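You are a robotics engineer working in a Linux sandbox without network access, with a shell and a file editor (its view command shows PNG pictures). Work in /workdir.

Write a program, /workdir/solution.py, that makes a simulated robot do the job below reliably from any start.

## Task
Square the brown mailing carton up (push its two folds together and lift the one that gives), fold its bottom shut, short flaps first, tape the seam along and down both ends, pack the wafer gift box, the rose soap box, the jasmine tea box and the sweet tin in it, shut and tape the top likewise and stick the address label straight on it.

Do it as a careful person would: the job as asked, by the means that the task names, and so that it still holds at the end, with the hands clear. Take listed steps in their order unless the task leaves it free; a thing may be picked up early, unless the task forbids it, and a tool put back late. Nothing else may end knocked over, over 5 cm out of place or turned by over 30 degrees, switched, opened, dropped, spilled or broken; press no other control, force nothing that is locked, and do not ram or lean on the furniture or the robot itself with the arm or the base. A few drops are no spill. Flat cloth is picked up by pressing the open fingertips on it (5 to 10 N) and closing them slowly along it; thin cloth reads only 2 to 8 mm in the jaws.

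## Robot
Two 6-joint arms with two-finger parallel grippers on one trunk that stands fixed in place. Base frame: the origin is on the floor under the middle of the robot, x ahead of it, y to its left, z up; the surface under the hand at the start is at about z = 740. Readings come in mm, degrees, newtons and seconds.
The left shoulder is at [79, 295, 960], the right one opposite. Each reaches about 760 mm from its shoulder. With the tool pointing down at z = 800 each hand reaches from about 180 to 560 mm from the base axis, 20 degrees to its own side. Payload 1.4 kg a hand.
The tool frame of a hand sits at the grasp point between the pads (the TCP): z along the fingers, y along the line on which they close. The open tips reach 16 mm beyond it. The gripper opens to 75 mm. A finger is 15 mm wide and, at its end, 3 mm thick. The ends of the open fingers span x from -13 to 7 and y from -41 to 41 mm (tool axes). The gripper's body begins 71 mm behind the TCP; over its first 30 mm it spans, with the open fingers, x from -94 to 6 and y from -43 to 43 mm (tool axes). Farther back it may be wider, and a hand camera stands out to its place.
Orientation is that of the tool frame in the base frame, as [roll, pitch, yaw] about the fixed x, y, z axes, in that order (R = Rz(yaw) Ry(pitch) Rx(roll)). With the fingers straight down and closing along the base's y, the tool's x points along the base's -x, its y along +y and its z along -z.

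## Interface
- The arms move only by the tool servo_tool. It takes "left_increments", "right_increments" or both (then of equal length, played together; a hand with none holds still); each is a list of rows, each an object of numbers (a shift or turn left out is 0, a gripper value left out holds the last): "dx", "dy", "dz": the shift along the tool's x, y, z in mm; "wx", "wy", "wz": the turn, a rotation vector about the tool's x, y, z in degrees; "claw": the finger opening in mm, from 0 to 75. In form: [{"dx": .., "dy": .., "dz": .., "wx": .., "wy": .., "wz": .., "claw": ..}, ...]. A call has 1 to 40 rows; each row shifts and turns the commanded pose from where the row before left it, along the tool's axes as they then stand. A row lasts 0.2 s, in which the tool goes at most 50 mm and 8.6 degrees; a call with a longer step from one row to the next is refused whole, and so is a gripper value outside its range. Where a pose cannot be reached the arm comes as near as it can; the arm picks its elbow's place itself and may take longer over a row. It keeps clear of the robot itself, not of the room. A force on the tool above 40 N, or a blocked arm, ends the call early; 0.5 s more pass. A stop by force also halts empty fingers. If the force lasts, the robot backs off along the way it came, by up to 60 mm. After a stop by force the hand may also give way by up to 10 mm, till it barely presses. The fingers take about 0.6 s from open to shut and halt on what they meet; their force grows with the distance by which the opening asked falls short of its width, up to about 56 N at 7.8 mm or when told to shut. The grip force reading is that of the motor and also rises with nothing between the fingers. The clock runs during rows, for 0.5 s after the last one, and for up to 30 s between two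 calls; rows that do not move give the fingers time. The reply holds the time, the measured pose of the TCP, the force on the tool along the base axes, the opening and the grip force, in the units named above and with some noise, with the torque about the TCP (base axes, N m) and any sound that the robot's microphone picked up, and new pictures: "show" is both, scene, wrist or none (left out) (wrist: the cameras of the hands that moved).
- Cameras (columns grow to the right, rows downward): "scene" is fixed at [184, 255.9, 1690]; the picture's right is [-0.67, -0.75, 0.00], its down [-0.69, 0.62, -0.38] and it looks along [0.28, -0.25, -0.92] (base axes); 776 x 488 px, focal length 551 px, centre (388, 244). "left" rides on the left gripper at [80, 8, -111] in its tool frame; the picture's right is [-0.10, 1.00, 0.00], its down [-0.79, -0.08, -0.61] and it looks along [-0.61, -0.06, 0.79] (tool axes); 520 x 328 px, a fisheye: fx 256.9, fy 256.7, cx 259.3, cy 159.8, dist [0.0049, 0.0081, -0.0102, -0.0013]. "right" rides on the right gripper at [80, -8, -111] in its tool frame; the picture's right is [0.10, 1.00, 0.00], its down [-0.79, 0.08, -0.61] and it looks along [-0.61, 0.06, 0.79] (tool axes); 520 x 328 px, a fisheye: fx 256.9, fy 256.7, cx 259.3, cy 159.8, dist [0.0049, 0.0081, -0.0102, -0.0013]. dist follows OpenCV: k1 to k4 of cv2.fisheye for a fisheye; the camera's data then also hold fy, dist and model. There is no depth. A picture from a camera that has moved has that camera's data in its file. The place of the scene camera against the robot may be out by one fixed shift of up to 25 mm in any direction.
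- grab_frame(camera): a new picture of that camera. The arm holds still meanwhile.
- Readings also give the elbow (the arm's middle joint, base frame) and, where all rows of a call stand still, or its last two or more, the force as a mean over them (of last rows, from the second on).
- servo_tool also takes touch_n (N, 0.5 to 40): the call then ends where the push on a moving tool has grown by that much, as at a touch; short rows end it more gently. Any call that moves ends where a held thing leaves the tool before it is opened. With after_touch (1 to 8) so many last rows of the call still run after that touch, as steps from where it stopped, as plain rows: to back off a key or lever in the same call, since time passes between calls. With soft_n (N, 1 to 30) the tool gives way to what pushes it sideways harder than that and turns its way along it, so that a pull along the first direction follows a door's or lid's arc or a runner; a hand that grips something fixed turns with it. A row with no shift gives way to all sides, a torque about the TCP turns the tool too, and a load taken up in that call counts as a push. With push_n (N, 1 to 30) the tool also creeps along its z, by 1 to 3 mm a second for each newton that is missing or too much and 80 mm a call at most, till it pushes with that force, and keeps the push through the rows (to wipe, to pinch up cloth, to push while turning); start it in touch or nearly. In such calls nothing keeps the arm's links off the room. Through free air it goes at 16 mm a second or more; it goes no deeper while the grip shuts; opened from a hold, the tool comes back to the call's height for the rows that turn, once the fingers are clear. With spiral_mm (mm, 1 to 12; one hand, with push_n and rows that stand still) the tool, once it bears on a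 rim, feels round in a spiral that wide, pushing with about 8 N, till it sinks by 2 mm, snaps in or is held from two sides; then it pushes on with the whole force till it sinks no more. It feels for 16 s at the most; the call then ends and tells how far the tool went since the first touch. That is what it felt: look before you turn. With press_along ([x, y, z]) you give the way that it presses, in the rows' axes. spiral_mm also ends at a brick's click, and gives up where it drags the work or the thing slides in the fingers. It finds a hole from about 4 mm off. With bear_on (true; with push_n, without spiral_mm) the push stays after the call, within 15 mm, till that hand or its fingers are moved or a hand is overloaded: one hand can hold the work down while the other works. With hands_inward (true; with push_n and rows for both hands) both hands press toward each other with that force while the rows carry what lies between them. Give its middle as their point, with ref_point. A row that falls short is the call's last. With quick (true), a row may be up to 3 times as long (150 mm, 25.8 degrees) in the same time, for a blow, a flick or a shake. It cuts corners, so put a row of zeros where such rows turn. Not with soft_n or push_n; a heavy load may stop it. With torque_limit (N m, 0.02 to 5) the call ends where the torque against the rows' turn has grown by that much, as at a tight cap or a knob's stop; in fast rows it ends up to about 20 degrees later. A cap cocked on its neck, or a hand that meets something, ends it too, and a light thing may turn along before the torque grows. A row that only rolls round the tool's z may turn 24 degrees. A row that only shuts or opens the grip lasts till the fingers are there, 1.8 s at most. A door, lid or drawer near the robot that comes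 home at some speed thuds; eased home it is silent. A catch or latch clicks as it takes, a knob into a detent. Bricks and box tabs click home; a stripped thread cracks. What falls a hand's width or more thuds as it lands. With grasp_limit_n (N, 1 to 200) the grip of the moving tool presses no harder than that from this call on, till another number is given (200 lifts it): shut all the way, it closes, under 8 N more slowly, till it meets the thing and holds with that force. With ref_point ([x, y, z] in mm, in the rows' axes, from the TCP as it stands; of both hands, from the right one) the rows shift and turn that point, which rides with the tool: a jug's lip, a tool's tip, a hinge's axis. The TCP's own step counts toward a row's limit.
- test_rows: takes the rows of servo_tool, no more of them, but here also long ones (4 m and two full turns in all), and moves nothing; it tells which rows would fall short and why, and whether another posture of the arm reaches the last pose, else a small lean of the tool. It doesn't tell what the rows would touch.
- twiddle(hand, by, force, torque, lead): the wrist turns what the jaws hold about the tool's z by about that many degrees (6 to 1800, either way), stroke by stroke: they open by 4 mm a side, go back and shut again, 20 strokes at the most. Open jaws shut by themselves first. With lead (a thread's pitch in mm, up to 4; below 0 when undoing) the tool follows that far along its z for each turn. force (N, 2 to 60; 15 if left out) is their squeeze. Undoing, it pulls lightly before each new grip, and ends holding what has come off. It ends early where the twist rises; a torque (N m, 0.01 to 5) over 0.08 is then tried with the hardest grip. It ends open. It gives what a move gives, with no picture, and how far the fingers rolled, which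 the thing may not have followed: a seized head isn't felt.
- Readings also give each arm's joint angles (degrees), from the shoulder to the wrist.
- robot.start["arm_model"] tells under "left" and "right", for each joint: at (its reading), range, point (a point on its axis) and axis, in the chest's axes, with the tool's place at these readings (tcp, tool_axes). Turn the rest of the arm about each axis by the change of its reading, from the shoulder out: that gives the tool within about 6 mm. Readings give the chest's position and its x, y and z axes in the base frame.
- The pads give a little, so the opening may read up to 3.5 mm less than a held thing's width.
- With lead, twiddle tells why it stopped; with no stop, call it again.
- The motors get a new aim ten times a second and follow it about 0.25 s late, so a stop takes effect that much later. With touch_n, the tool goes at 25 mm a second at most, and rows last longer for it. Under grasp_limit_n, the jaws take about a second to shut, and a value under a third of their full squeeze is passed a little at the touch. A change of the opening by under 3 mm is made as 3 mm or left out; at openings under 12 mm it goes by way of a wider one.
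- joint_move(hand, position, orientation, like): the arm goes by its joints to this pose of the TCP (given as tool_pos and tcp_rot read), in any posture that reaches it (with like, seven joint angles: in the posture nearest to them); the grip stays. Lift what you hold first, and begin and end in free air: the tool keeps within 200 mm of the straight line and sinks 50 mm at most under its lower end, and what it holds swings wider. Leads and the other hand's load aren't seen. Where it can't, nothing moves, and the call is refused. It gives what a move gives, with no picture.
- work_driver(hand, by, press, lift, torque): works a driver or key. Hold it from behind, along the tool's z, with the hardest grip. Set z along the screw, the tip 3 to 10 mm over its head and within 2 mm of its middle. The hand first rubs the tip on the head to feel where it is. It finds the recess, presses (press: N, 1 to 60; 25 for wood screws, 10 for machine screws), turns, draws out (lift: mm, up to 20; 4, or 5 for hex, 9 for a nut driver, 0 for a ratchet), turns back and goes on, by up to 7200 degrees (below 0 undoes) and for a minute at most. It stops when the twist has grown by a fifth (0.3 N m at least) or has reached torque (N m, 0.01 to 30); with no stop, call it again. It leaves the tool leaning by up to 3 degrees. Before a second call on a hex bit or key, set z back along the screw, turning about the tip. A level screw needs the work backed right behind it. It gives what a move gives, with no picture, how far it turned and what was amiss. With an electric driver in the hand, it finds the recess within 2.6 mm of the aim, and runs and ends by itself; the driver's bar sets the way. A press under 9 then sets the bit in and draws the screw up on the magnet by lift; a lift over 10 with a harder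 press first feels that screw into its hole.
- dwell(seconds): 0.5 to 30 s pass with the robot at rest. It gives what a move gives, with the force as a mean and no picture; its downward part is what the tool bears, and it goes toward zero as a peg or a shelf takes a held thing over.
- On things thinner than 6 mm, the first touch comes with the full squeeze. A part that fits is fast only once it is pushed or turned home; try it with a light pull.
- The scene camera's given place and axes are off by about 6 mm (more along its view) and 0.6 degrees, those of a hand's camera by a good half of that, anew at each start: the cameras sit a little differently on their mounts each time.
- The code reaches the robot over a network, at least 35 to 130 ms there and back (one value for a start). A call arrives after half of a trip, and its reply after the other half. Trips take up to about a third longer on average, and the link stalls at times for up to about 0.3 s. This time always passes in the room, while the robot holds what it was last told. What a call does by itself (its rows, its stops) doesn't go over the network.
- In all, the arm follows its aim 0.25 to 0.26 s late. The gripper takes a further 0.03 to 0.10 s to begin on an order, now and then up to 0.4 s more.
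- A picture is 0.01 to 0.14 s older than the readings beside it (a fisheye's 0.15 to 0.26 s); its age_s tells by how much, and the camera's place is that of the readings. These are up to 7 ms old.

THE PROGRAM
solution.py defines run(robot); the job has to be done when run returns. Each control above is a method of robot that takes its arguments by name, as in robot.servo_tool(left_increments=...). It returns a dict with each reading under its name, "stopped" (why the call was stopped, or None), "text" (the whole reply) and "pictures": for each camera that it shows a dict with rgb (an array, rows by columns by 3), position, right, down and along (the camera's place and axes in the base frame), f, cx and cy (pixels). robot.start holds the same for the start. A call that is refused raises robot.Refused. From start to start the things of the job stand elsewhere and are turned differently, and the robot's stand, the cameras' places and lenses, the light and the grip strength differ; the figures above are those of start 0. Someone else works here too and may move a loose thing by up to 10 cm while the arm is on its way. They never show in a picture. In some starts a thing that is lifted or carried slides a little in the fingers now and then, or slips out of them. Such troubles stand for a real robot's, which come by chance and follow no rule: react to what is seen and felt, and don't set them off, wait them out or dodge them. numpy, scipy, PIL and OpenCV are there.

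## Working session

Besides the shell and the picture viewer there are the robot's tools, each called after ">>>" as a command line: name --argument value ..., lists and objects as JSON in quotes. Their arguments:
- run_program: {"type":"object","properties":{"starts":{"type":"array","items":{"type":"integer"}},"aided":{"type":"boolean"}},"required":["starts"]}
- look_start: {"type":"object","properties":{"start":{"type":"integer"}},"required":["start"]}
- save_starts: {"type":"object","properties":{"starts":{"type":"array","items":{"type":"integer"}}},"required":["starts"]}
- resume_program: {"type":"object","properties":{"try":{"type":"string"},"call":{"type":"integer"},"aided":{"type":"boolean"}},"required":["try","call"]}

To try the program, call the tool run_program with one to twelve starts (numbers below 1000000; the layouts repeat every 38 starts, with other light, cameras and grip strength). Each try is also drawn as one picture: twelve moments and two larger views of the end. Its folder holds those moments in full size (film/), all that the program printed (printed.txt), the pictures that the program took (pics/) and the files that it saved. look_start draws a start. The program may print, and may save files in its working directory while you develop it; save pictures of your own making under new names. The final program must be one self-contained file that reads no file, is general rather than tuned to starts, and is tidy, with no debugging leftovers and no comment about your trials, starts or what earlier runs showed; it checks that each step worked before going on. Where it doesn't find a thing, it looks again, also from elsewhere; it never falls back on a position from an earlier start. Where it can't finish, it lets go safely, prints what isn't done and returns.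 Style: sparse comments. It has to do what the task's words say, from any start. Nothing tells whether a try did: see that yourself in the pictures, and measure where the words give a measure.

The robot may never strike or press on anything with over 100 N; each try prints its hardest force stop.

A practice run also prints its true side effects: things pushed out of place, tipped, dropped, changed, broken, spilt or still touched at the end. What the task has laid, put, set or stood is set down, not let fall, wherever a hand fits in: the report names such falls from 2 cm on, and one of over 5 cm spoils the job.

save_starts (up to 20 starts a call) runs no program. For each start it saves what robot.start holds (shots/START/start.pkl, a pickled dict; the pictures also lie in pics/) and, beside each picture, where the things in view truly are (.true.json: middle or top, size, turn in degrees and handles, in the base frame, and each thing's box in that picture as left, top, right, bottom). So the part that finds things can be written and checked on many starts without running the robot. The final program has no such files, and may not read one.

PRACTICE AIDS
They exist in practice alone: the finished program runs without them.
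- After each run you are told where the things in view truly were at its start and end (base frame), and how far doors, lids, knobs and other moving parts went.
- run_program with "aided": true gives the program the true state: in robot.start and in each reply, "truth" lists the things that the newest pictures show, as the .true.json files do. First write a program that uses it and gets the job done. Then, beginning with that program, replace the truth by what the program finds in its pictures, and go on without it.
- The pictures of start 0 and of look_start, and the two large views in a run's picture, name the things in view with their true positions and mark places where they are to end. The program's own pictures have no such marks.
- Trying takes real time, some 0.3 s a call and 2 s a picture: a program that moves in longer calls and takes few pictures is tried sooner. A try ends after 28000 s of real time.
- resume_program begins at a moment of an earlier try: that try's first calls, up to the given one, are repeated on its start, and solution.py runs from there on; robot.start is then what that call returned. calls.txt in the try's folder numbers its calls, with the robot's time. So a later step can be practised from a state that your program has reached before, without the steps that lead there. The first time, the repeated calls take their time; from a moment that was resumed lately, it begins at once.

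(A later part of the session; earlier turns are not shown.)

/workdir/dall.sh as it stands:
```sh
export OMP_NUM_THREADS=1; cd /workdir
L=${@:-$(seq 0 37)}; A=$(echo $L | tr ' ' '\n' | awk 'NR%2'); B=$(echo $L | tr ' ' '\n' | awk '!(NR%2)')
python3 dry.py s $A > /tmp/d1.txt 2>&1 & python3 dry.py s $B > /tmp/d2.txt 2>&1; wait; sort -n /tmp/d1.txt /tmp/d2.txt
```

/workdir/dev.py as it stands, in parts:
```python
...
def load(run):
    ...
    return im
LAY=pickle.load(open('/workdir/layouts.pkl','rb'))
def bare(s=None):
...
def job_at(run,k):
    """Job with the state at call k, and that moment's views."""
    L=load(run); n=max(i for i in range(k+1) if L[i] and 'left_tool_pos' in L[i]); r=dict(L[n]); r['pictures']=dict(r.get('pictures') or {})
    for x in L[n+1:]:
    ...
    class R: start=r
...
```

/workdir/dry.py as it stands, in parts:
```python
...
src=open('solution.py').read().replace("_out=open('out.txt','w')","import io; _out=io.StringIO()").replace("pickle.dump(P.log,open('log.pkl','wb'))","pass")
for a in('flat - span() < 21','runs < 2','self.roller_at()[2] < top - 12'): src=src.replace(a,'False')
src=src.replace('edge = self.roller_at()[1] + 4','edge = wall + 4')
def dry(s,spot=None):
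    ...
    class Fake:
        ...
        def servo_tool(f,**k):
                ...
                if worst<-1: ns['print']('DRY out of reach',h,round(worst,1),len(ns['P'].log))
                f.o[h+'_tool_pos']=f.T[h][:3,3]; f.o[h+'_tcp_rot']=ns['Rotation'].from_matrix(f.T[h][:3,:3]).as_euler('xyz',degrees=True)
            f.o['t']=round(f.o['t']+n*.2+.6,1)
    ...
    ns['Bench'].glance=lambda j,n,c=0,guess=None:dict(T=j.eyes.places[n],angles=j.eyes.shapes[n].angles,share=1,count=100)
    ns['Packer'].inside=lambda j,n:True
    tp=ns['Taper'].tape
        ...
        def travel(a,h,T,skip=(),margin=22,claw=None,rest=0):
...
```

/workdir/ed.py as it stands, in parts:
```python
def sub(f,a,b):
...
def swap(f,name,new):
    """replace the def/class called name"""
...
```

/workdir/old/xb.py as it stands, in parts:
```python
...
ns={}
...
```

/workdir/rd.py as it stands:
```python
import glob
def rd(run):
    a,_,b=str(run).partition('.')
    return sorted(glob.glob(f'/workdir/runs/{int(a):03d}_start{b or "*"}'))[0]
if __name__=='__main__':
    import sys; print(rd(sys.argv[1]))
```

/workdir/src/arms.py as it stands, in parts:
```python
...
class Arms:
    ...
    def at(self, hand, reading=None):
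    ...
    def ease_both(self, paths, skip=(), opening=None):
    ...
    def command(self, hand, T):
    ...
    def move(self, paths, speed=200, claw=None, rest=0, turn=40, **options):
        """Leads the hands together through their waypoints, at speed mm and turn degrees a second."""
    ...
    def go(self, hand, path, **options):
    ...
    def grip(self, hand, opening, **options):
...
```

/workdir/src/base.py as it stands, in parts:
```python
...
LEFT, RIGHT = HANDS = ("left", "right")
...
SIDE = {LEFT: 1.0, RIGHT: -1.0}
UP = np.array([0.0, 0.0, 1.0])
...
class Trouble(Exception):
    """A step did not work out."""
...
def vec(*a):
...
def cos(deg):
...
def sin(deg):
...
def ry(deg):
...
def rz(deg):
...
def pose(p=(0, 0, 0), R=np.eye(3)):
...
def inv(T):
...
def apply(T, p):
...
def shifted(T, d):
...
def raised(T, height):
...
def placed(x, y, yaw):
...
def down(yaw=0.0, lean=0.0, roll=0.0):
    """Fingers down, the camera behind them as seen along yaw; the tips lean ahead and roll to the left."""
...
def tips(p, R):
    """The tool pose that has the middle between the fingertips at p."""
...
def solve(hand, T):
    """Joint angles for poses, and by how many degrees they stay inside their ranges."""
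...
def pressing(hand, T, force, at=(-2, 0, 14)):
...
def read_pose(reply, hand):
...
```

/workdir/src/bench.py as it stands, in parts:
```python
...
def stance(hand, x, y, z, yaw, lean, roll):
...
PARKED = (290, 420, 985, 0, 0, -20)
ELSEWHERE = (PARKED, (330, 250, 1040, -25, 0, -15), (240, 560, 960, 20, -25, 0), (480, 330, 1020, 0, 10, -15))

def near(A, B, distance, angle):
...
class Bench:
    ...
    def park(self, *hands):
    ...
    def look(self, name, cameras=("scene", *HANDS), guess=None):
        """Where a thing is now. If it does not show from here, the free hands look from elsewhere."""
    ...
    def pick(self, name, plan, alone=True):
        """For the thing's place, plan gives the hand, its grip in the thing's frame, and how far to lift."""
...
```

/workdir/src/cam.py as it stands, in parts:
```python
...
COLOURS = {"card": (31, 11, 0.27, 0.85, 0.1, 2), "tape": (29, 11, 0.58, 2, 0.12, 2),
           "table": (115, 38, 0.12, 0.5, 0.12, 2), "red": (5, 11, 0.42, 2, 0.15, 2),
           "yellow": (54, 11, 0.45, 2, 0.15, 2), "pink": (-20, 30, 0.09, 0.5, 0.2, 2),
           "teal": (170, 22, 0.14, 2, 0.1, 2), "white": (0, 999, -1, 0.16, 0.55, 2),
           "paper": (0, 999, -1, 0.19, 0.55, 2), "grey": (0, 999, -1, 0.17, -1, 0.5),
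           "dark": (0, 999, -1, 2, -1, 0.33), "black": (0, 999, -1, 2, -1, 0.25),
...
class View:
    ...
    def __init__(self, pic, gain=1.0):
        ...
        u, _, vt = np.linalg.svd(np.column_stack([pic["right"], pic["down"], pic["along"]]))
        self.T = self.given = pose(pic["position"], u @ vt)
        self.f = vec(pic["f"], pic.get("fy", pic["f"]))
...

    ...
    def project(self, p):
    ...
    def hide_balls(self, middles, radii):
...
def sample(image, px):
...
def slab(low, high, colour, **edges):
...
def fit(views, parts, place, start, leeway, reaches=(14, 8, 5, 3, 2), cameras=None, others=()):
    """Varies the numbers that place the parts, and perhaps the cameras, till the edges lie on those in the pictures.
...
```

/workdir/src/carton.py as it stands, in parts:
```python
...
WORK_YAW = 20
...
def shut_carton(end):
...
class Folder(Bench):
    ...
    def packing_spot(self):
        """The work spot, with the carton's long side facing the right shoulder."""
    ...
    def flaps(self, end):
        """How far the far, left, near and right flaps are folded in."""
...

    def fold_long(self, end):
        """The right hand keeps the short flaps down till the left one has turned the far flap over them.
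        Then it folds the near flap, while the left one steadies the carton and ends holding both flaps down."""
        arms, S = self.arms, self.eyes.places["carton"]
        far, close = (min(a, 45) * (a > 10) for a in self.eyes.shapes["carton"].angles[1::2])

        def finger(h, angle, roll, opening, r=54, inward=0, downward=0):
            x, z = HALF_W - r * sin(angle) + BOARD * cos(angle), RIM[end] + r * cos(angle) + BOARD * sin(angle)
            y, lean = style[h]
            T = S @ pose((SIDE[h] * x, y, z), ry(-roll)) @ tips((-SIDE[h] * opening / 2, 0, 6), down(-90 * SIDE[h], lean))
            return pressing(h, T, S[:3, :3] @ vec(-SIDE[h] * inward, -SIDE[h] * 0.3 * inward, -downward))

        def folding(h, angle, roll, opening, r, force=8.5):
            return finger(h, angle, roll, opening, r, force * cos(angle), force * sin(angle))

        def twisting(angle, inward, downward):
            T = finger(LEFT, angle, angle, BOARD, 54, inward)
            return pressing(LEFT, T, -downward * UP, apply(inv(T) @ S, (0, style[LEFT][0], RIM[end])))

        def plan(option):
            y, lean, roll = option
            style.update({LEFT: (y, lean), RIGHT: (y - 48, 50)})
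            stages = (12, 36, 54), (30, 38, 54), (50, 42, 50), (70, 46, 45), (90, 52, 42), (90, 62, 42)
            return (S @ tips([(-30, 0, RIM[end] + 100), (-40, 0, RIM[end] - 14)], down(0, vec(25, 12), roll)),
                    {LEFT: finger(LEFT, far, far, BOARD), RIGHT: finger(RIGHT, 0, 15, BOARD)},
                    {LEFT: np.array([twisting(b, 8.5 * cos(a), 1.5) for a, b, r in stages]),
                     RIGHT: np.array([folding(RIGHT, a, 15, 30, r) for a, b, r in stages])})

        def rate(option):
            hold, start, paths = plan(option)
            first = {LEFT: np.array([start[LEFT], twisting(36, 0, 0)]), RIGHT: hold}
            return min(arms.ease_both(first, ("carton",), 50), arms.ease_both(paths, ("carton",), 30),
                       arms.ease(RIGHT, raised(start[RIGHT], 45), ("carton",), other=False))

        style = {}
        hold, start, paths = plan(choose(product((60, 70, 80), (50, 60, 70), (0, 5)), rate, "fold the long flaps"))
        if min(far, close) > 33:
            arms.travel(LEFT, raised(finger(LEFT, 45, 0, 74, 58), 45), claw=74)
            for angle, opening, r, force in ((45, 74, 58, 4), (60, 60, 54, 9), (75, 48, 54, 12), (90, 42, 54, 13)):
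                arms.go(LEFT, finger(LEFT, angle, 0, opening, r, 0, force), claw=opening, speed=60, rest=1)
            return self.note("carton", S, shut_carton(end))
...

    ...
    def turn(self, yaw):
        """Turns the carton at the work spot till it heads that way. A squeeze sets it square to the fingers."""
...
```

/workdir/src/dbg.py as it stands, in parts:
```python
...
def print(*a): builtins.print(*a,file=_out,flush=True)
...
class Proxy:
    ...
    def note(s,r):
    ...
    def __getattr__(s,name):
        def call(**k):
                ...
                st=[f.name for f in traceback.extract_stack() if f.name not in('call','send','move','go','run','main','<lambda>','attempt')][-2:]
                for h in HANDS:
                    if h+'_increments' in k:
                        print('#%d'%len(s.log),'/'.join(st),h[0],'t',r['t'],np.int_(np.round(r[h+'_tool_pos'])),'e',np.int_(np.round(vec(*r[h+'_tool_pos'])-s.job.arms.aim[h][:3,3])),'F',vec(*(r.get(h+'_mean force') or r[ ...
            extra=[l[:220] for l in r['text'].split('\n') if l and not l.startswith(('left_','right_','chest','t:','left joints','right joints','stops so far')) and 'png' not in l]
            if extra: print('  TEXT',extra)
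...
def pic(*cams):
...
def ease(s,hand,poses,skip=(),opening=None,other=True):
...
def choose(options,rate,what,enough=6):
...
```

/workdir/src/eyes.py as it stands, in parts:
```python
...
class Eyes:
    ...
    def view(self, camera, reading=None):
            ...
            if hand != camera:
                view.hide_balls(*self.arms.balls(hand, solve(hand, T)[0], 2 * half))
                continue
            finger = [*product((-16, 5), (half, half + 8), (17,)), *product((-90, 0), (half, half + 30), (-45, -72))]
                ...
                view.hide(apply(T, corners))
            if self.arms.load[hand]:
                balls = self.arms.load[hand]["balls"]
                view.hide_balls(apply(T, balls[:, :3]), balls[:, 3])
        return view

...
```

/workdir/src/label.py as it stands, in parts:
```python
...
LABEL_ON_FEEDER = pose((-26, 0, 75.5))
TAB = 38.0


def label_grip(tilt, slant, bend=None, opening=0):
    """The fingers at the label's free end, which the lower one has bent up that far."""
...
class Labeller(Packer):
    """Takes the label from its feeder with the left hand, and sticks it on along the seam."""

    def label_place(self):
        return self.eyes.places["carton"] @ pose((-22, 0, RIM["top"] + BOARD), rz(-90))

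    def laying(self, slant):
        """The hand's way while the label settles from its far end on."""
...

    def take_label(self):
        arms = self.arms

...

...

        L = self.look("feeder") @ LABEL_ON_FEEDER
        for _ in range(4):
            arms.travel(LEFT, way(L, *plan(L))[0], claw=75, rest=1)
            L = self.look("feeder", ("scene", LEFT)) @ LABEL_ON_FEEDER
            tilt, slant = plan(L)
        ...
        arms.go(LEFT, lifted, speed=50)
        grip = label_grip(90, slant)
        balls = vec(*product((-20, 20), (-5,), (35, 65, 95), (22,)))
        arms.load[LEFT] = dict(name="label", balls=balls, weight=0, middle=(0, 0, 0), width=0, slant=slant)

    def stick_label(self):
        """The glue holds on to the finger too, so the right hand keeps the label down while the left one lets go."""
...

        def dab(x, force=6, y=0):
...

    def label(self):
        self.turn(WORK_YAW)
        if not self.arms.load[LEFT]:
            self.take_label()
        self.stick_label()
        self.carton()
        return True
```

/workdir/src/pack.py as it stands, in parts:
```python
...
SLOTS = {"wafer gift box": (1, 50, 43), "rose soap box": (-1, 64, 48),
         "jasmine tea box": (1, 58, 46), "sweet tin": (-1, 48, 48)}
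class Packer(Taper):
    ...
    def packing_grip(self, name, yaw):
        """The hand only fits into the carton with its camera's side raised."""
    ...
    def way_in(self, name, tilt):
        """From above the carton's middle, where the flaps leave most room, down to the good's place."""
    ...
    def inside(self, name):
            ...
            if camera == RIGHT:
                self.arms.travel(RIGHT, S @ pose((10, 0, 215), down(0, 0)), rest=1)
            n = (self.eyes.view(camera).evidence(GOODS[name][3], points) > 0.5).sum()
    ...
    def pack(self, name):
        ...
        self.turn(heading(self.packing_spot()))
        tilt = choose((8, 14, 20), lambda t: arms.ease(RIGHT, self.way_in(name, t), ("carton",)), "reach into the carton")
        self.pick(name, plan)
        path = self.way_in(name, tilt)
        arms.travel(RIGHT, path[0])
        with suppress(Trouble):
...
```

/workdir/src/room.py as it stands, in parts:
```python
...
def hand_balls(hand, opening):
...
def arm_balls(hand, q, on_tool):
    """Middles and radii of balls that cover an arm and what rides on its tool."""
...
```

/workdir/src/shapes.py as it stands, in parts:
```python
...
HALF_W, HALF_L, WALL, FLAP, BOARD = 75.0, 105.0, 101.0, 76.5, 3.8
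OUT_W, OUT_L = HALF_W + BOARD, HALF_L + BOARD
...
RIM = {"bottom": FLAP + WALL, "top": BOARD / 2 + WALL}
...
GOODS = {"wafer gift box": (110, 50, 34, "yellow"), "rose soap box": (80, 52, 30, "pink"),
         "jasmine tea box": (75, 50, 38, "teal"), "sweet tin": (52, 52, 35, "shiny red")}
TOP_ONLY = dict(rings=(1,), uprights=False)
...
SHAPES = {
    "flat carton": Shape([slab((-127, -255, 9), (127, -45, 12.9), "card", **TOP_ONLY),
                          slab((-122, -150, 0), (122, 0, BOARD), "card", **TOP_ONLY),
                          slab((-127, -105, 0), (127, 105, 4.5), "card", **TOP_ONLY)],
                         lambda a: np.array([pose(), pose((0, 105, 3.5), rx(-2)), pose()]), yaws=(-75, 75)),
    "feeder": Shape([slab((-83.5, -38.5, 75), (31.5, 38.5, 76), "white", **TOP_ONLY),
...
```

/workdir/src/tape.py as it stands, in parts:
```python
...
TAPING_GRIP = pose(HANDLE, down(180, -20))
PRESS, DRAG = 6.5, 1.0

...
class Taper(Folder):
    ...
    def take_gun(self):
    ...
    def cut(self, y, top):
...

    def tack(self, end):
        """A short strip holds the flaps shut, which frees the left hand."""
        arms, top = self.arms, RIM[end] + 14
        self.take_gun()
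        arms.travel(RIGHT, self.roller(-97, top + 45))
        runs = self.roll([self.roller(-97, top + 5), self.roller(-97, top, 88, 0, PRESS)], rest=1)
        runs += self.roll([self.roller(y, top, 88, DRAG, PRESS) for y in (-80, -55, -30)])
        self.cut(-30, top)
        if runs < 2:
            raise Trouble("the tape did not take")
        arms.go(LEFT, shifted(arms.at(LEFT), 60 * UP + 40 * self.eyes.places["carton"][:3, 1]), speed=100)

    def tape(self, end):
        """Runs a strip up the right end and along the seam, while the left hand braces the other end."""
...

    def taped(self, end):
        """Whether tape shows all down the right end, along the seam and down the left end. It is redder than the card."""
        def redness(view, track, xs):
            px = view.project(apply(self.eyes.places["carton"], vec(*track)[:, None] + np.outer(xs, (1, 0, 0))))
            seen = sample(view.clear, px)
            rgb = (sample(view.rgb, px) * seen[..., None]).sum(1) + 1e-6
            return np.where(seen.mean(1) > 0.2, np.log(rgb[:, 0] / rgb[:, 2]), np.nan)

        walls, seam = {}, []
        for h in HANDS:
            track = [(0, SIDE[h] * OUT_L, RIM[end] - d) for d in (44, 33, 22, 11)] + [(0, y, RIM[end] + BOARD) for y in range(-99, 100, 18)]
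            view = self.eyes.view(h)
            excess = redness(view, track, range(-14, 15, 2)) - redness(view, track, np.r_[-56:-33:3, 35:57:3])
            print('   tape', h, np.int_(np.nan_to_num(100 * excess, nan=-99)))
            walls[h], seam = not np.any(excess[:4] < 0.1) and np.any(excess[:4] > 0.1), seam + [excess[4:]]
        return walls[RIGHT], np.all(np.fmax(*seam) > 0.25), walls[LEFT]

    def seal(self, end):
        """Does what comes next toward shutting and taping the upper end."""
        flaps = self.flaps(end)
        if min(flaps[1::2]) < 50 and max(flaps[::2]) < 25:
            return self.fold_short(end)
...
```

View /workdir/v/a.png

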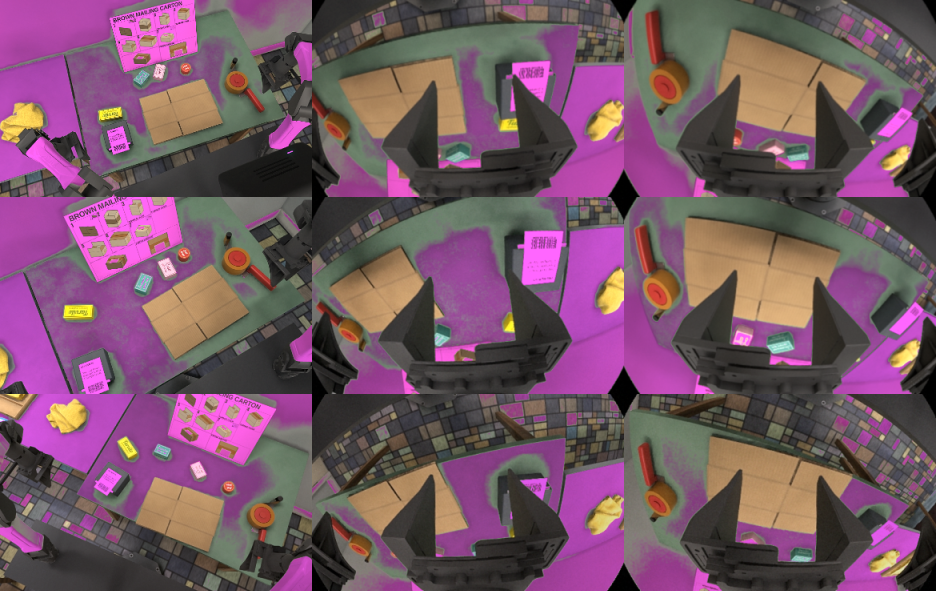

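```bash
cd /workdir && export OMP_NUM_THREADS=1 && cat >> dev.py <<'EOF'
def surveyed(run):
    L=load(run); j,V=job_at(run,5); return j,[V['scene']]+[j.eyes.view(h,r) for r in L[1:5] for h in HANDS]
EOF
cat > /tmp/e.py <<'EOF'
from dev import *
np.set_printoptions(precision=2)
for run in ('61.0','61.1','61.6','58.29','58.32','58.5'):
    j,views=surveyed(run); T=j.eyes.places['leaflet']; sh=SHAPES['leaflet']
    for vs in (views[:1],views[1:]):
        o=[]
        for c,p in sh.probes[:2]:
            x=np.vstack([sample(v.hsv,px)[sample(v.clear,px)>.9] for v in vs for px in [v.project(apply(T,p))]])
            o.append(np.percentile(x,(25,75),0).T.ravel() if len(x) else None)
        print(run,*o)
EOF
python3 - < /tmp/e.py
```

```text
61.0 [32.22 34.41  0.11  0.12  0.88  0.95] [115.2  119.14   0.15   0.17   0.59   0.62]
61.0 [30.85 32.86  0.11  0.13  0.8   0.9 ] [ 98.65 110.46   0.15   0.17   0.56   0.63]
61.1 [32.09 34.05  0.11  0.12  0.81  0.93] [113.71 117.04   0.16   0.17   0.52   0.57]
61.1 [28.74 31.7   0.12  0.14  0.79  0.92] [106.48 113.01   0.17   0.18   0.53   0.6 ]
61.6 [30.13 32.44  0.09  0.11  0.85  0.89] [102.11 105.62   0.15   0.16   0.57   0.6 ]
61.6 [32.11 34.56  0.07  0.11  0.79  0.83] [ 97.65 104.94   0.16   0.18   0.54   0.63]
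58.29 [29.85 31.47  0.12  0.12  0.84  0.91] [110.49 112.14   0.16   0.17   0.57   0.59]
58.29 [31.12 33.59  0.13  0.16  0.71  0.83] [100.29 104.69   0.17   0.17   0.53   0.58]
58.32 [30.85 32.62  0.1   0.11  0.9   0.95] [113.32 117.8    0.15   0.16   0.53   0.58]
58.32 [27.32 29.72  0.09  0.12  0.85  0.94] [107.02 116.92   0.16   0.17   0.54   0.67]
58.5 [34.28 38.74  0.08  0.1   0.86  0.93] [115.72 121.03   0.16   0.17   0.56   0.59]
58.5 [28.85 31.6   0.1   0.11  0.84  0.93] [105.63 113.94   0.16   0.18   0.54   0.63]
```

```bash
cd /workdir && export OMP_NUM_THREADS=1 && cat > /tmp/e.py <<'EOF'
from ed import *
sub('cam','"paper": (0, 999, -1, 0.19, 0.55, 2)','"paper": (32, 24, 0.04, 0.2, 0.64, 2)')
sub('cam','"table": (115, 38, 0.12, 0.5','"table": (112, 36, 0.1, 0.5')
sub('cam','"white": (0, 999, -1, 0.16, 0.55, 2)','"white": (0, 999, -1, 0.14, 0.66, 2)')
from dev import *
np.set_printoptions(precision=2)
for run in ('61.0','61.1','61.27','58.29','58.32','58.5'):
    j,views=surveyed(run); T=j.eyes.places['feeder']; sh=SHAPES['feeder']; o=[]
    for vs in (views[:1],views[1:]):
        p=list(product(range(-75,25,8),(-34,34),[76]))
        x=np.vstack([sample(v.hsv,px)[sample(v.clear,px)>.9] for v in vs for px in [v.project(apply(T,p))]])
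        o.append(np.percentile(x[:,1:],(25,75),0).T.ravel() if len(x) else None)
    print(run,*o)
EOF
python3 - < /tmp/e.py; (python3 ts.py 61.35 61.27 61.18 61.0 61.1 61.6 > /tmp/a.txt & python3 ts.py 58.5 58.29 58.32 47.3 47.20 47.11 > /tmp/b.txt; wait); cat /tmp/a.txt /tmp/b.txt | grep -E "^   (leaflet|feeder)|^    " | cut -c1-230 | sed 's/  */ /g'
```

```text
61.0 [0.04 0.05 1.1  1.13] [0.01 0.03 0.88 0.97]
61.1 [0.06 0.08 1.07 1.1 ] [0.03 0.09 0.99 1.09]
61.27 [0.06 0.07 1.2  1.23] [0.03 0.05 1.06 1.14]
58.29 [0.05 0.06 1.   1.02] [0.02 0.09 0.84 0.9 ]
58.32 [0.02 0.05 1.06 1.11] [0.02 0.05 0.89 1.03]
58.5 [0.03 0.04 1.09 1.12] [0.01 0.04 0.92 1.11]
 feeder [(605, 0.82, 224, 0)] [405 251] -4 []
 leaflet [(643, 0.84, 166, 0)] [ 820 -110] -4 []
 wafer [ 1.6 -4. ] -0.1; rose [ 0.7 -3.5] 0.4; jasmi [ 0.9 -3.6] 0.3; sweet [ 0.4 -3.3] 0.0; flat [ 1.4 -3.5] -0.5; gun [ 0. -0.4] -1.0; feede [ 2.1 -3.7] -0.4; ['leaflet']
 feeder [(441, 0.72, 236, 0)] [371 267] -8 []
 leaflet [(540, 0.79, 201, 0)] [800 -97] -1 []
 wafer [4.5 3. ] -0.2; rose [3. 2.2] -0.5; jasmi [2.9 2.4] -0.9; sweet [2.3 2.1] -0.0; flat [2.4 3.1] -0.4; gun [0.5 6.6] -0.6; feede [4.1 4.7] -0.4; ['leaflet']
 feeder [(607, 0.86, 239, 0)] [469 238] -10 []
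 leaflet [(516, 0.78, 172, 0)] [ 913 -121] -2 []
 wafer [ 2.5 -2.1] -0.8; rose [ 0.3 -3.3] 0.2; jasmi [ 2.2 -3.1] -0.4; sweet [ 0.1 -3.4] 0.0; flat [ 0.3 -2.9] -0.7; gun [-0.7 -0. ] -0.5; feede [ 2. -2.] -0.7; ['leaflet']
 feeder [(530, 0.89, 197, 0)] [402 356] 3 []
 leaflet [(598, 0.75, 221, 0)] [789 -26] 0 []
 wafer [-0.6 4.5] 0.4; rose [1. 4.2] -0.0; jasmi [0.7 3.9] -0.1; sweet [0.9 4.1] -0.0; flat [0.8 3.6] 0.1; gun [2.5 6.4] 0.2; feede [-0.8 2.7] 0.1; ['leaflet']
 feeder [(644, 0.92, 221, 0)] [382 194] -14 []
 leaflet [(711, 0.89, 251, 0)] [ 733 -321] -15 []
 wafer [4.4 0.1] -0.5; rose [2. 0.8] -0.0; jasmi [2.9 0.6] -0.5; sweet [2.4 1.4] 0.0; flat [2.7 0.8] -0.6; gun [0.8 5.2] -1.4; feede [4.9 2.5] -0.7; ['leaflet']
 feeder [(639, 0.91, 239, 0)] [435 264] -5 []
 leaflet [(469, 0.68, 180, 0), (197, 0.34, 89, 0), (189, 0.32, 77, 0)] [827 -3] -4 []
 wafer [ 2.5 -4. ] -0.6; rose [ 0.5 -5.1] -0.3; jasmi [ 1.3 -4.9] -0.3; sweet [ 0.9 -4.6] -0.0; flat [ 0.7 -3.8] -0.5; gun [-1.6 -1.8] -0.3; feede [ 1.5 -3.9] 0.1; ['leaflet']
 feeder [(468, 0.8, 158, 0), (97, 0.2, 171, 0)] [357 371] 8 []
 leaflet [(490, 0.78, 198, 0)] [849 115] 9 []
 wafer [ 3. -3.6] 0.4; rose [ 1.6 -5.1] 0.1; jasmi [ 3.3 -5.1] -0.7; sweet [ 2.9 -4.5] -0.0; flat [ 2.1 -3.4] -0.0; gun [-0.2 -1.6] -0.8; feede [ 3.7 -3.5] 0.0; ['leaflet']
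 feeder [(571, 0.8, 221, 0)] [442 210] -5 []
 leaflet [(554, 0.85, 190, 0)] [ 848 -162] -5 []
 wafer [ 3.5 -4.6] -0.1; rose [ 1.2 -4.8] 0.1; jasmi [ 3. -5.1] -1.3; sweet [ 0.5 -5.3] -0.0; flat [ 1.3 -4.1] -0.6; gun [ 0.7 -0.2] -0.9; feede [ 3.4 -4.2] -0.8; ['leaflet']
 feeder [(572, 0.92, 211, 0)] [381 296] 4 []
 leaflet [(633, 0.79, 249, 0)] [791 1] -5 []
 wafer [ 4.1 -0.2] 0.2; rose [ 4.5 -0.3] -0.5; jasmi [ 4.4 -1. ] 0.0; sweet [ 4.2 -1.3] -0.0; flat [ 4.2 -0.9] 0.3; gun [4. 2.4] -0.5; feede [ 3.6 -0.9] 0.4; ['leaflet']
 feeder [(306, 0.68, 139, 0), (159, 0.38, 93, 0), (144, 0.36, 143, 0)] [311 123] -28 []
 leaflet [(480, 0.65, 228, 0), (285, 0.44, 143, 0), (271, 0.41, 138, 0)] [ 573 -416] -25 []
 wafer [4.6 0. ] -0.7; rose [ 4.3 -2.5] -1.4; jasmi [ 3.6 -0.4] -0.3; sweet [ 3.1 -0.8] 0.0; flat [0.6 0.1] -1.2; gun MISSING; feede [4.9 1.2] -0.3; leafl [ 2.5 -2.6] -0.3; []
 feeder [(639, 0.89, 249, 0)] [436 61] -62 []
 leaflet [(556, 0.81, 196, 0)] [ 592 -511] -31 []
 wafer [ 2.3 -2.1] -0.5; rose [ 3. -2.1] -1.6; jasmi [ 1.7 -2.1] -0.3; sweet [ 2.3 -2.8] -0.0; flat [ 0.5 -2.5] -0.4; gun [2.1 2.1] -1.6; feede [ 2.8 -1.1] 0.0; leafl [ 3.3 -3.7] -0.4; []
 feeder [(455, 0.89, 168, 0)] [376 288] 8 []
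 leaflet [(722, 0.79, 233, 0)] [839 53] 0 []
 wafer [3.6 1.1] 0.4; rose [3.4 1.8] -0.4; jasmi [4.2 0.8] 0.3; sweet [3.5 1.7] 0.0; flat [3.2 0.9] -0.4; gun [2.5 4.6] -0.8; feede [3.6 0.7] 0.1; ['leaflet']
```

```bash
cd /workdir && export OMP_NUM_THREADS=1 && rm -rf /tmp/src_061 && cp -r src /tmp/src_061 && cat > /tmp/e.py <<'EOF'
from ed import *
swap('carton','fold_long','''    def fold_long(self, end):
        """The long flaps jam on short ones that stand proud, so the right hand keeps those down till the left one
        has turned the far flap well over them. The left hand then steadies the carton, and ends holding both flaps."""
        arms, S = self.arms, self.eyes.places["carton"]
        far, close = (min(a, 58) * (a > 10) for a in self.eyes.shapes["carton"].angles[1::2])
        along = {LEFT: 84, RIGHT: 34}

        def finger(h, angle, roll, opening, r=54, inward=0, downward=0, lean=50):
            x, z = HALF_W - r * sin(angle) + BOARD * cos(angle), RIM[end] + r * cos(angle) + BOARD * sin(angle)
            T = S @ pose((SIDE[h] * x, along[h], z), ry(-roll)) @ tips((-SIDE[h] * opening / 2, 0, 6), down(-90 * SIDE[h], lean))
            return pressing(h, T, S[:3, :3] @ vec(-SIDE[h] * inward, -SIDE[h] * 0.3 * inward, -downward))

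        def folding(h, angle, roll, opening, r, force=9):
            return finger(h, angle, roll, opening, r, force * cos(angle), force * sin(angle))

        def twisting(lean, angle, inward=0, downward=4.5):
            T = finger(LEFT, angle, angle, BOARD, 52, inward, 0, lean)
            return pressing(LEFT, T, -downward * UP, apply(inv(T) @ S, (0, 60, RIM[end])))

        def astride(h, opening, force):
            T = shifted(finger(h, 90, 0, opening, HALF_W - opening / 2), -15 * S[:3, 1])
            return [raised(T, 16), pressing(h, T, -force * UP)]

        def plan(option):
            lean, roll = option
            stages = (12, 60, 54), (30, 60, 54), (50, 56, 52), (70, 53, 48), (90, 54, 45), (90, 60, 45)
            return (lean, S @ tips([(-32, 0, RIM[end] + 100), (-46, 0, RIM[end] - 14)], down(0, vec(25, 14), roll)),
                    {LEFT: np.array([twisting(lean, b, 9 * cos(a), 1.5) for a, b, r in stages]),
                     RIGHT: np.array([folding(RIGHT, a, 15, 30, r) for a, b, r in stages])})

        def rate(option):
            lean, hold, paths = plan(option)
            first = {LEFT: np.array([twisting(lean, a, 0, 0) for a in (0, 45)]), RIGHT: hold}
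            return min(arms.ease_both(first, ("carton",), 30), arms.ease_both(paths, ("carton",), 30))

        def height(h):
            return apply(inv(S) @ arms.at(h), (-2, 0, 16))[2] - RIM[end]

        lean, hold, paths = plan(choose(product((63, 58, 52), (0, 5)), rate, "fold the long flaps", 2))
        pinch = twisting(lean, far, 0, 0)
        arms.travel(LEFT, pinch @ pose(-50 * UP), claw=50 - far / 4)
        arms.go(LEFT, pinch, speed=80)
        if not 0.8 < arms.grip(LEFT, 0) < 9:
            raise Trouble("the flap is not in the fingers")
        if max(far, close) < 35:
            arms.go(LEFT, twisting(lean, 0, 0, 0), speed=60, turn=25)
            arms.travel(RIGHT, hold[0], claw=75)
            arms.go(RIGHT, hold[1], speed=120)
            arms.go(LEFT, [twisting(lean, a) for a in (5, 20, 33, 45)], speed=60, turn=25)
            arms.go(RIGHT, hold[0], speed=150)
        arms.go(LEFT, [twisting(lean, max(a, far)) for a in (45, 60)], speed=60, turn=25)
        arms.travel(RIGHT, raised(finger(RIGHT, 0, 15, BOARD), 45), claw=50)
        arms.go(RIGHT, finger(RIGHT, 0, 15, BOARD), speed=100)
        arms.go(RIGHT, finger(RIGHT, 0, 15, 30), claw=30, speed=30)
        arms.move(paths, speed=60, turn=25, rest=2)
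        pic('scene')
        if height(RIGHT) > 38:
            raise Trouble("the long flaps jam")
        arms.go(LEFT, [folding(LEFT, 62, 50, 32, 54, 7), folding(LEFT, 71, 20, 32, 53, 10)], claw=32, speed=80)
        arms.go(LEFT, [folding(LEFT, 78, 0, 42, 53, 12), folding(LEFT, 88, 0, 42, 53, 13)], claw=42, speed=60, rest=10)
        pic('scene')
        arms.go(RIGHT, [raised(finger(RIGHT, 90, 15, 30, 45), 14), *astride(RIGHT, 26, 12)], claw=26, speed=80, rest=5)
        pic('scene')
        arms.go(LEFT, [raised(finger(LEFT, 90, 0, 42), 8), *astride(LEFT, 36, 14)], claw=36, speed=80, rest=3)
        away = astride(RIGHT, 26, 0)[0]
        arms.go(RIGHT, [away, shifted(away, S[:3, :3] @ vec(0, -70, 50))], speed=100)
        pic('scene')
        self.note("carton", S, shut_carton(end))
        if height(LEFT) > 20:
            raise Trouble("the long flaps are not down")
''')
sub('tape','PRESS, DRAG = 6.5, 1.0','PRESS, DRAG = 7.5, 1.0')
swap('tape','tack','''    def tack(self, end):
        """A short strip holds the flaps shut, which frees the left hand."""
        arms, top = self.arms, RIM[end] + 14
        self.take_gun()
        for press in PRESS + vec(0.5, 2.5, 4):
            arms.travel(RIGHT, self.roller(-97, top + 45))
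            runs = self.roll([self.roller(-97, top + 5), self.roller(-97, top, 88, 0, press)], rest=1)
            runs += self.roll([self.roller(y, top, 88, DRAG, press) for y in (-80, -55, -30)])
            self.cut(-30, top)
            if runs >= 2:
                return arms.go(LEFT, shifted(arms.at(LEFT), 60 * UP + 40 * self.eyes.places["carton"][:3, 1]), speed=100)
        raise Trouble("the tape did not take")
''')
swap('tape','taped','''    def taped(self, end):
        """Whether tape shows all down the right end, along the seam and down the left end. It is redder than the card."""
        def redness(view, track, xs):
            px = view.project(apply(self.eyes.places["carton"], vec(*track)[:, None] + np.outer(xs, (1, 0, 0))))
            seen = sample(view.clear, px)
            rgb = (sample(view.rgb, px) * seen[..., None]).sum(1) + 1e-6
            return np.where(seen.mean(1) > 0.2, np.log(rgb[:, 0] / rgb[:, 2]), np.nan)

        walls, seam = {}, np.nan
        for h in HANDS:
            track = [(0, SIDE[h] * OUT_L, RIM[end] - d) for d in (44, 33, 22, 11)] + [(0, y, RIM[end] + BOARD) for y in range(-99, 100, 18)]
            for place in (PARKED, *BESIDE):
                self.arms.stand(h, place)
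                view = self.eyes.view(h)
                excess = redness(view, track, range(-14, 15, 2)) - redness(view, track, np.r_[-56:-33:3, 35:57:3])
                print('   tape', h, np.int_(np.nan_to_num(100 * excess, nan=-99)))
                walls[h], seam = np.all(excess[:4] > 0.1), np.fmax(seam, excess[4:])
                if np.isfinite(excess[:4]).all():
                    break
        return walls[RIGHT], np.all(seam > 0.25), walls[LEFT]
''')
sub('tape','self.arms.stand(h, place)','self.park(h, place=place)')
swap('bench','park','''    def park(self, *hands, place=PARKED):
        for h in hands:
            if not near(self.arms.aim[h], stance(h, *place), 5, 5):
                self.arms.travel(h, stance(h, *place), claw=None if self.arms.load[h] else 75, rest=1)
''')
sub('bench','''            for h in HANDS:
                if not self.arms.load[h]:
                    self.arms.travel(h, stance(h, *place), claw=75, rest=1)
''','''            self.park(*(h for h in HANDS if not self.arms.load[h]), place=place)
''')
sub('bench','ELSEWHERE = (','BESIDE = ((380, 420, 985, 5, 5, -22), (400, 470, 985, 20, 10, -25))\nELSEWHERE = (')
swap('pack','way_in','''    def way_in(self, name):
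        """From above the carton's middle, where the flaps leave most room, down to the good's place."""
        def path(tilt):
            side, y, _ = SLOTS[name]
            x, y, z, roll = vec((tilt, y - 20, 205, tilt), (tilt, y - 17, 150, 0.7 * tilt), (5, y - 10, 100, 4),
                                (24, y - 5, 72, 17), (36, y, 54, 20), (36, y, 17, 22)).T
            return self.eyes.places["carton"] @ pose(np.c_[x, side * y, z], ry(-roll)) @ self.packing_grip(name, -90 * side)

        return choose(map(path, (8, 14, 20)), lambda way: self.arms.ease(RIGHT, way, ("carton",)), "reach into the carton")
''')
sub('pack','''        tilt = choose((8, 14, 20), lambda t: arms.ease(RIGHT, self.way_in(name, t), ("carton",)), "reach into the carton")
        self.pick(name, plan)
        path = self.way_in(name, tilt)
''','''        path = self.way_in(name)
        self.pick(name, plan)
''')
sub('pack','self.arms.travel(RIGHT, S @ pose((10, 0, 215), down(0, 0)), rest=1)','self.arms.travel(RIGHT, self.way_in(name)[0], claw=75, rest=1)')
s=open('dry.py').read().replace("'runs < 2',","'height(RIGHT) > 38','height(LEFT) > 20',"); open('dry.py','w').write(s)
from dev import *
for s,p in {35:(820,-110,-4),27:(800,-97,-1),0:(789,-26,0),6:(827,-3,-4),5:(849,115,9)}.items(): LAY[s]['leaflet']=placed(*p)
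pickle.dump(LAY,open('layouts.pkl','wb'))
# visibility of end walls and slots
j,V=job_at('61.18',629); L=load('61.18'); r=[x for x in L[:630] if 'left_tool_pos' in x][-1]
P={h:[x for x in L if h in (x.get('pictures') or {}) and 'left_tool_pos' in x][-1] for h in HANDS}
def fake(h,T):
    r0=P[h]; C=j.arms.command(h,T); D=C@inv(read_pose(r0,h)); p=dict(r0['pictures'][h])
    p['position']=apply(D,p['position'])
    for k in('right','down','along'): p[k]=D[:3,:3]@p[k]
    return j.eyes.view(h,dict(r0,pictures={h:p},**{h+'_tool_pos':C[:3,3],h+'_tcp_rot':Rotation.from_matrix(C[:3,:3]).as_euler('xyz',degrees=True)}))
for h in HANDS:
  for pl in (PARKED,*BESIDE):
    v=fake(h,stance(h,*pl))
    print(h,pl,int(solve(h,stance(h,*pl))[1]),[round(float(sample(v.clear,v.project(apply(placed(*sp,20),list(product(range(-50,51,10),[SIDE[h]*OUT_L],(RIM[e]-44,RIM[e]-11)))))).mean()),1) for sp in((380,-50),(410,-50),(440,-50),(400,-140),(460,-140)) for e in RIM])
j.eyes.places['carton']=S=j.packing_spot()
for n in GOODS:
    T=j.way_in(n)[0]; v=fake(RIGHT,T); print(n,(inv(S)@v.T)[:3,3],sample(v.clear,v.project(apply(S,list(product(range(20,60,5),SLOTS[n][0]*(SLOTS[n][1]+np.arange(-25,26,5)),[40]))))).mean())
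EOF
python3 - < /tmp/e.py
```

```text
left (290, 420, 985, 0, 0, -20) 0 [1.0, 1.0, 1.0, 1.0, 1.0, 1.0, 1.0, 1.0, 1.0, 1.0]
left (380, 420, 985, 5, 5, -22) 0 [1.0, 1.0, 1.0, 1.0, 1.0, 1.0, 1.0, 1.0, 1.0, 1.0]
left (400, 470, 985, 20, 10, -25) 6 [0.0, 0.0, 0.3, 0.0, 0.5, 0.3, 0.0, 0.0, 0.5, 0.4]
right (290, 420, 985, 0, 0, -20) 0 [1.0, 1.0, 0.9, 0.8, 0.5, 0.4, 0.0, 0.6, 0.0, 0.7]
right (380, 420, 985, 5, 5, -22) 0 [1.0, 1.0, 1.0, 1.0, 1.0, 1.0, 1.0, 1.0, 0.7, 0.9]
right (400, 470, 985, 20, 10, -25) 6 [0.8, 0.4, 1.0, 0.7, 1.0, 1.0, 1.0, 0.7, 1.0, 1.0]
wafer gift box [-24.7  55.9 369.2] 1.0
rose soap box [ -5.5 -54.6 369.1] 1.0
jasmine tea box [-25.3  55.1 373.9] 1.0
sweet tin [ -6.2 -54.6 374.1] 1.0
```

```bash
cd /workdir && export OMP_NUM_THREADS=1 && cat > /tmp/e.py <<'EOF'
from dev import *
part=slab((-TAB/2,-38.5,-1),(57.5,38.5,0),"white",only=(0,1,2),**TOP_ONLY)
ims=[]
for run,k in (('61.35',600),('61.1',597)):
    j,V=job_at(run,k); slant=j.arms.load[LEFT]['slant']; j.arms.load[LEFT]=None
    views=[j.eyes.view(c) for c in('scene',RIGHT)]
    def place(x): return (j.arms.at(LEFT) @ inv(label_grip(x[3], slant+x[2]) @ pose((x[0],x[4],x[1]))))[None]
    for st in((0,0,0),(0,0,12),(5,-8,-12)):
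      for vs in (views,views[:1]):
        x,c,s=fit(vs,[part],place,(*st,41,0),(8,10,20,15,3)); print(run,slant,st,len(vs),x,c,round(s,2))
whole=slab((-57.5,-38.5,-1),(57.5,38.5,0),"white",**TOP_ONLY)
for run,k in (('61.35',629),('61.1',626)):
    j,V=job_at(run,k); L=j.label_place()
    print(fit(list(V.values()),[whole],lambda x:(L@pose((x[0],x[1],1),rz(x[2])))[None],(0,0,0),(25,25,15)))
EOF
python3 - < /tmp/e.py
```

```text
61.35 -30 (0, 0, 0) 2 [-5.   3.4  4.1 36.9 -0.3] 13 0.34
61.35 -30 (0, 0, 0) 1 [-0.9 -1.   5.1 40.  -0. ] 2 0.1
61.35 -30 (0, 0, 12) 2 [ 6.5  1.4 29.3 30.7  0.3] 20 0.47
61.35 -30 (0, 0, 12) 1 [ 0.2  0.  19.  40.4 -0. ] 2 0.1
61.35 -30 (5, -8, -12) 2 [  1.2 -11.9  -6.1  42.   -0.7] 7 0.22
61.35 -30 (5, -8, -12) 1 [  3.3 -10.7  -0.5  40.8  -0.1] 2 0.11
61.1 -30 (0, 0, 0) 2 [ 5.   7.5 21.3 26.9  0.8] 24 0.52
61.1 -30 (0, 0, 0) 1 [-0.7 -0.9  6.8 39.6 -0. ] 2 0.1
61.1 -30 (0, 0, 12) 2 [ 5.1  8.1 23.  28.9  0.9] 25 0.53
61.1 -30 (0, 0, 12) 1 [ 1.5  1.6 17.4 36.8  0.1] 3 0.14
61.1 -30 (5, -8, -12) 2 [ 1.4 -9.8  4.6 37.5 -0.3] 8 0.24
61.1 -30 (5, -8, -12) 1 [ 4.3 -9.3 -3.9 40.3 -0. ] 2 0.1
(array([-0.2, -1.9, -0. ]), 119, 0.937007874015748)
(array([ 4.5, -1. , -0.6]), 131, 0.9849624060150376)
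```

```bash
cd /workdir && export OMP_NUM_THREADS=1 && sed -i 's/(\*st,41,0)/(*st,-10,0)/' /tmp/e.py && python3 - < /tmp/e.py | head -12
```

```text
61.35 -30 (0, 0, 0) 2 [  1.8  -2.2  -0.7 -13.    0.2] 50 0.98
61.35 -30 (0, 0, 0) 1 [  1.2   0.1  -0.4 -11.9  -0.1] 23 0.96
61.35 -30 (0, 0, 12) 2 [  1.8  -2.2  -0.5 -13.    0.2] 50 0.98
61.35 -30 (0, 0, 12) 1 [  1.6   0.4   0.4 -12.    0. ] 22 0.96
61.35 -30 (5, -8, -12) 2 [  1.8  -2.3  -0.8 -13.1   0.2] 49 0.98
61.35 -30 (5, -8, -12) 1 [  4.3  -7.3  -1.7 -14.4  -0.3] 23 0.96
61.1 -30 (0, 0, 0) 2 [ 2.8  3.5  0.6 -8.6  1.2] 49 1.0
61.1 -30 (0, 0, 0) 1 [ 4.2  0.2  0.3 -9.8  0.8] 26 1.0
61.1 -30 (0, 0, 12) 2 [ 2.9  3.7  0.7 -8.5  1.1] 49 1.0
61.1 -30 (0, 0, 12) 1 [ 4.3  0.6  0.5 -9.6  0.7] 26 1.0
61.1 -30 (5, -8, -12) 2 [  6.5  -2.9  -0.5 -11.4   0.3] 53 1.0
61.1 -30 (5, -8, -12) 1 [  6.9  -5.1  -1.  -12.1   0.2] 25 0.96
```

```bash
cd /workdir && export OMP_NUM_THREADS=1 && cat > /tmp/e.py <<'EOF'
from ed import *
sub('label','''TAB = 38.0
''','''TAB = 38.0
LABEL = slab((-57.5, -38.5, -1), (57.5, 38.5, 0), "white", **TOP_ONLY)
LABEL_BEYOND_TAB = slab((-TAB / 2, -38.5, -1), (57.5, 38.5, 0), "white", only=(0, 1, 2), **TOP_ONLY)
''')
sub('label','''    def take_label(self):
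''','''    def label_near(self, L):
        """By how much the label lies off this place in x, y and angle, or None if it does not lie there."""
        views = [self.eyes.view(camera) for camera in ("scene", *HANDS)]
        off, count, share = fit(views, [LABEL], lambda x: (L @ pose((x[0], x[1], 1), rz(x[2])))[None], (0, 0, 0), (25, 25, 15))
        print('   label', off, count, share)
        return off if count > 15 and share > 0.55 else None

    def label_hold(self, slant):
        """The slant and the shift at which the label is seen to sit in the fingers, or None."""
        def place(x):
            return (self.arms.at(LEFT) @ inv(label_grip(x[1], x[0]) @ pose(x[2:])))[None]

        views = [self.eyes.view(camera) for camera in ("scene", RIGHT)]
        x, count, share = fit(views, [LABEL_BEYOND_TAB], place, (slant, -10, 0, 0, 0), (20, 12, 8, 3, 8))
        print('   label held', x, count, share)
        return (x[0], x[2:] * (1, 0, 0.5)) if count > 15 and share > 0.65 else None

    def take_label(self):
''')
sub('label','''        L = self.look("feeder") @ LABEL_ON_FEEDER
''','''        L = self.look("feeder") @ LABEL_ON_FEEDER
        if self.label_near(L) is None:
            raise Trouble("the label is not on its feeder")
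''')
sub('label','''        grip = label_grip(90, slant)
''','')
swap('label','stick_label','''    def dab(self, x, y=0, force=6):
        T = self.label_place() @ tips((x, y, 0), down(90, 8, 22))
        return [raised(T, 14), pressing(RIGHT, T, -force * UP)]

    def lay_label(self):
        """The glue holds on to the finger too, so the right hand keeps the label down while the left one lets go."""
        arms, L, load = self.arms, self.label_place(), self.arms.load[LEFT]
        arms.travel(LEFT, self.laying(load["slant"])[0], rest=3)
        hold = self.label_hold(load["slant"])
        if hold is None:
            self.park(LEFT)
            if self.label_near(self.eyes.places["feeder"] @ LABEL_ON_FEEDER) is not None:
                arms.load[LEFT] = None
                raise Trouble("the label did not come off its feeder")
        slant, shift = hold or (load["slant"], (0, 0, 0))
        path = self.laying(slant) @ pose(shift)
        arms.travel(LEFT, path[0])
        arms.go(LEFT, path[1:], speed=50, rest=1)
        arms.load[LEFT] = None
        arms.travel(RIGHT, raised(self.dab(22)[0], 25), claw=0)
        arms.go(RIGHT, self.dab(22, 0, 10), speed=60, rest=1)
        arms.grip(LEFT, 14)
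        arms.go(LEFT, [shifted(path[-1], L[:3, :3] @ vec(x, 0, z)) for x, z in ((-25, -6), (-70, 0))], speed=40)
        arms.go(LEFT, raised(arms.aim[LEFT], 50))
        arms.go(RIGHT, self.dab(22)[0], speed=80)

    def press_label(self, off=(0, 0)):
        spots = [(47, 0), (9, 0), (-9, 0), (-28, 0), (-46, 0), *product((-42, 0, 42), (-25, 25))]
        self.arms.travel(RIGHT, raised(self.dab(*spots[0])[0], 10), claw=0)
        for spot in spots:
            above, pressed = self.dab(*np.add(spot, off[:2]))
            self.arms.go(RIGHT, [above, pressed, pressed, pressed, pressed, above], speed=80)
        self.arms.go(RIGHT, raised(above, 40))
        self.label_pressed = True
''')
swap('label','label','''    def label(self):
        self.turn(WORK_YAW)
        off = None if self.arms.load[LEFT] else self.label_near(self.label_place())
        if off is None:
            if not self.arms.load[LEFT]:
                self.take_label()
            self.lay_label()
            self.press_label()
        elif not self.label_pressed:
            self.press_label(off)
        elif abs(off[2]) > 6:
            raise Trouble("the label is askew")
        else:
            return True
''')
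sub('label','''sticks it on along the seam."""
''','''sticks it on along the seam."""

    label_pressed = False
''')
sub('eyes','''                view.hide_balls(*self.arms.balls(hand, solve(hand, T)[0], 2 * half))
''','''                view.hide_balls(*arm_balls(hand, solve(hand, T)[0], hand_balls(hand, 2 * half)))
''')
sub('eyes','''            if self.arms.load[hand]:
                balls = self.arms.load[hand]["balls"]
                view.hide_balls(apply(T, balls[:, :3]), balls[:, 3])
''','')
s=open('dry.py').read().replace("    ns['Packer'].inside","    ns['Labeller'].label_hold=lambda j,s:(s,(0,0,0)); ns['Labeller'].label_near=lambda j,L:np.zeros(3) if j.label_pressed or L[2,3]<830 else None\n    ns['Packer'].inside"); open('dry.py','w').write(s)
EOF
python3 - < /tmp/e.py && python3 xb.py && time sh dall.sh
```

```text
0 spot [410. -50.] steps 16 |
1 spot [410. -50.] steps 16 |
2 spot [410. -50.] steps 16 |   take the label -1.5 (65 -30) (15 |  ease left -1: spare 11 at 1 [ 37 -3 163 18 128 -48]; robot -3 at [1 6 |
3 spot [ 380. -110.] steps 1 |   slide the carton -6.3 (80 0 25)  |  ease right -6: spare -6 at 2 [-27 -6 180 -19 80 17]; robot -53 at [ 3 | === TROUBLE in make_room: no room or reach to slide the carton [slide_ |
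4 spot [410. -50.] steps 16 |
5 spot [410. -50.] steps 16 |
6 spot [410. -50.] steps 16 |
7 spot [410. -60.] steps 16 |  shift rose soap box left drag cost 7.8 [740 75] 64 -> [695 105] 14 z  |
8 spot [410. -50.] steps 16 |
9 spot [410. -50.] steps 16 |
10 spot [410. -50.] steps 16 |
11 spot [410. -50.] steps 16 |
12 spot [440. -70.] steps 9 | === TROUBLE in change_sides: the carton will not turn [turn] at call 2 |
13 spot [410. -50.] steps 16 |  shift rose soap box right drag cost 6.2 [567 -90] 81 -> [ 590 -175] 7 |
14 spot [410. -50.] steps 16 |
15 spot [430. -50.] steps 16 |  shift rose soap box left drag cost 5.5 [696 52] 82 -> [660 70] 119 z  |
16 spot [410. -50.] steps 16 |
17 spot [430. -50.] steps 16 |
18 spot [440. -50.] steps 16 |
19 spot [410. -50.] steps 16 |
20 spot [ 340. -160.] steps 4 |   fold the short flaps -8.8 20 (6, |  ease left -9: spare -9 at 0 [-70 38 46 95 50 -91]; robot 44 at [ 1 33 | === TROUBLE in seal: no room or reach to fold the short flaps [fold_sh |
21 spot [410. -50.] steps 16 |  shift jasmine tea box right drag cost 5.2 [706 -41] -23 -> [660 0] -4 |
22 spot [410. -50.] steps 16 |   take the label -2.2 (65 15) (15, |  ease left -2: spare 2 at 0 [ -17 -44 158 49 66 -113]; robot -4 at [1  |
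23 spot [410. -50.] steps 16 |
24 spot [410. -50.] steps 16 |   get at the folds 0.6 {'left': (0 |   take the label 0.8 (65 -30) (15, |
25 spot [410. -70.] steps 16 |
26 spot [410. -50.] steps 16 |
27 spot [410. -50.] steps 16 |
28 spot [410. -50.] steps 16 |
29 spot [410. -50.] steps 16 |
30 spot [410. -50.] steps 16 |
31 spot [410. -50.] steps 16 |
32 spot [410. -50.] steps 16 |
33 spot [420. -70.] steps 16 |
34 spot [410. -50.] steps 13 |   take the label -8.3 (55 -15) (15 |  ease left -8: spare -8 at 2 [ 7 -58 182 18 95 -102]; robot -35 at [1  | === TROUBLE in label: no room or reach to take the label [take_label/p |
35 spot [410. -50.] steps 16 |
36 spot [410. -50.] steps 16 |
37 spot [410. -60.] steps 13 |   take the label -9.7 (45 -15) (15 |  ease left -10: spare -10 at 2 [ 57 -59 183 36 133 -41]; robot -101 at | === TROUBLE in label: no room or reach to take the label [take_label/p |
real	9m35.270s
user	16m37.014s
sys	0m14.808s
```

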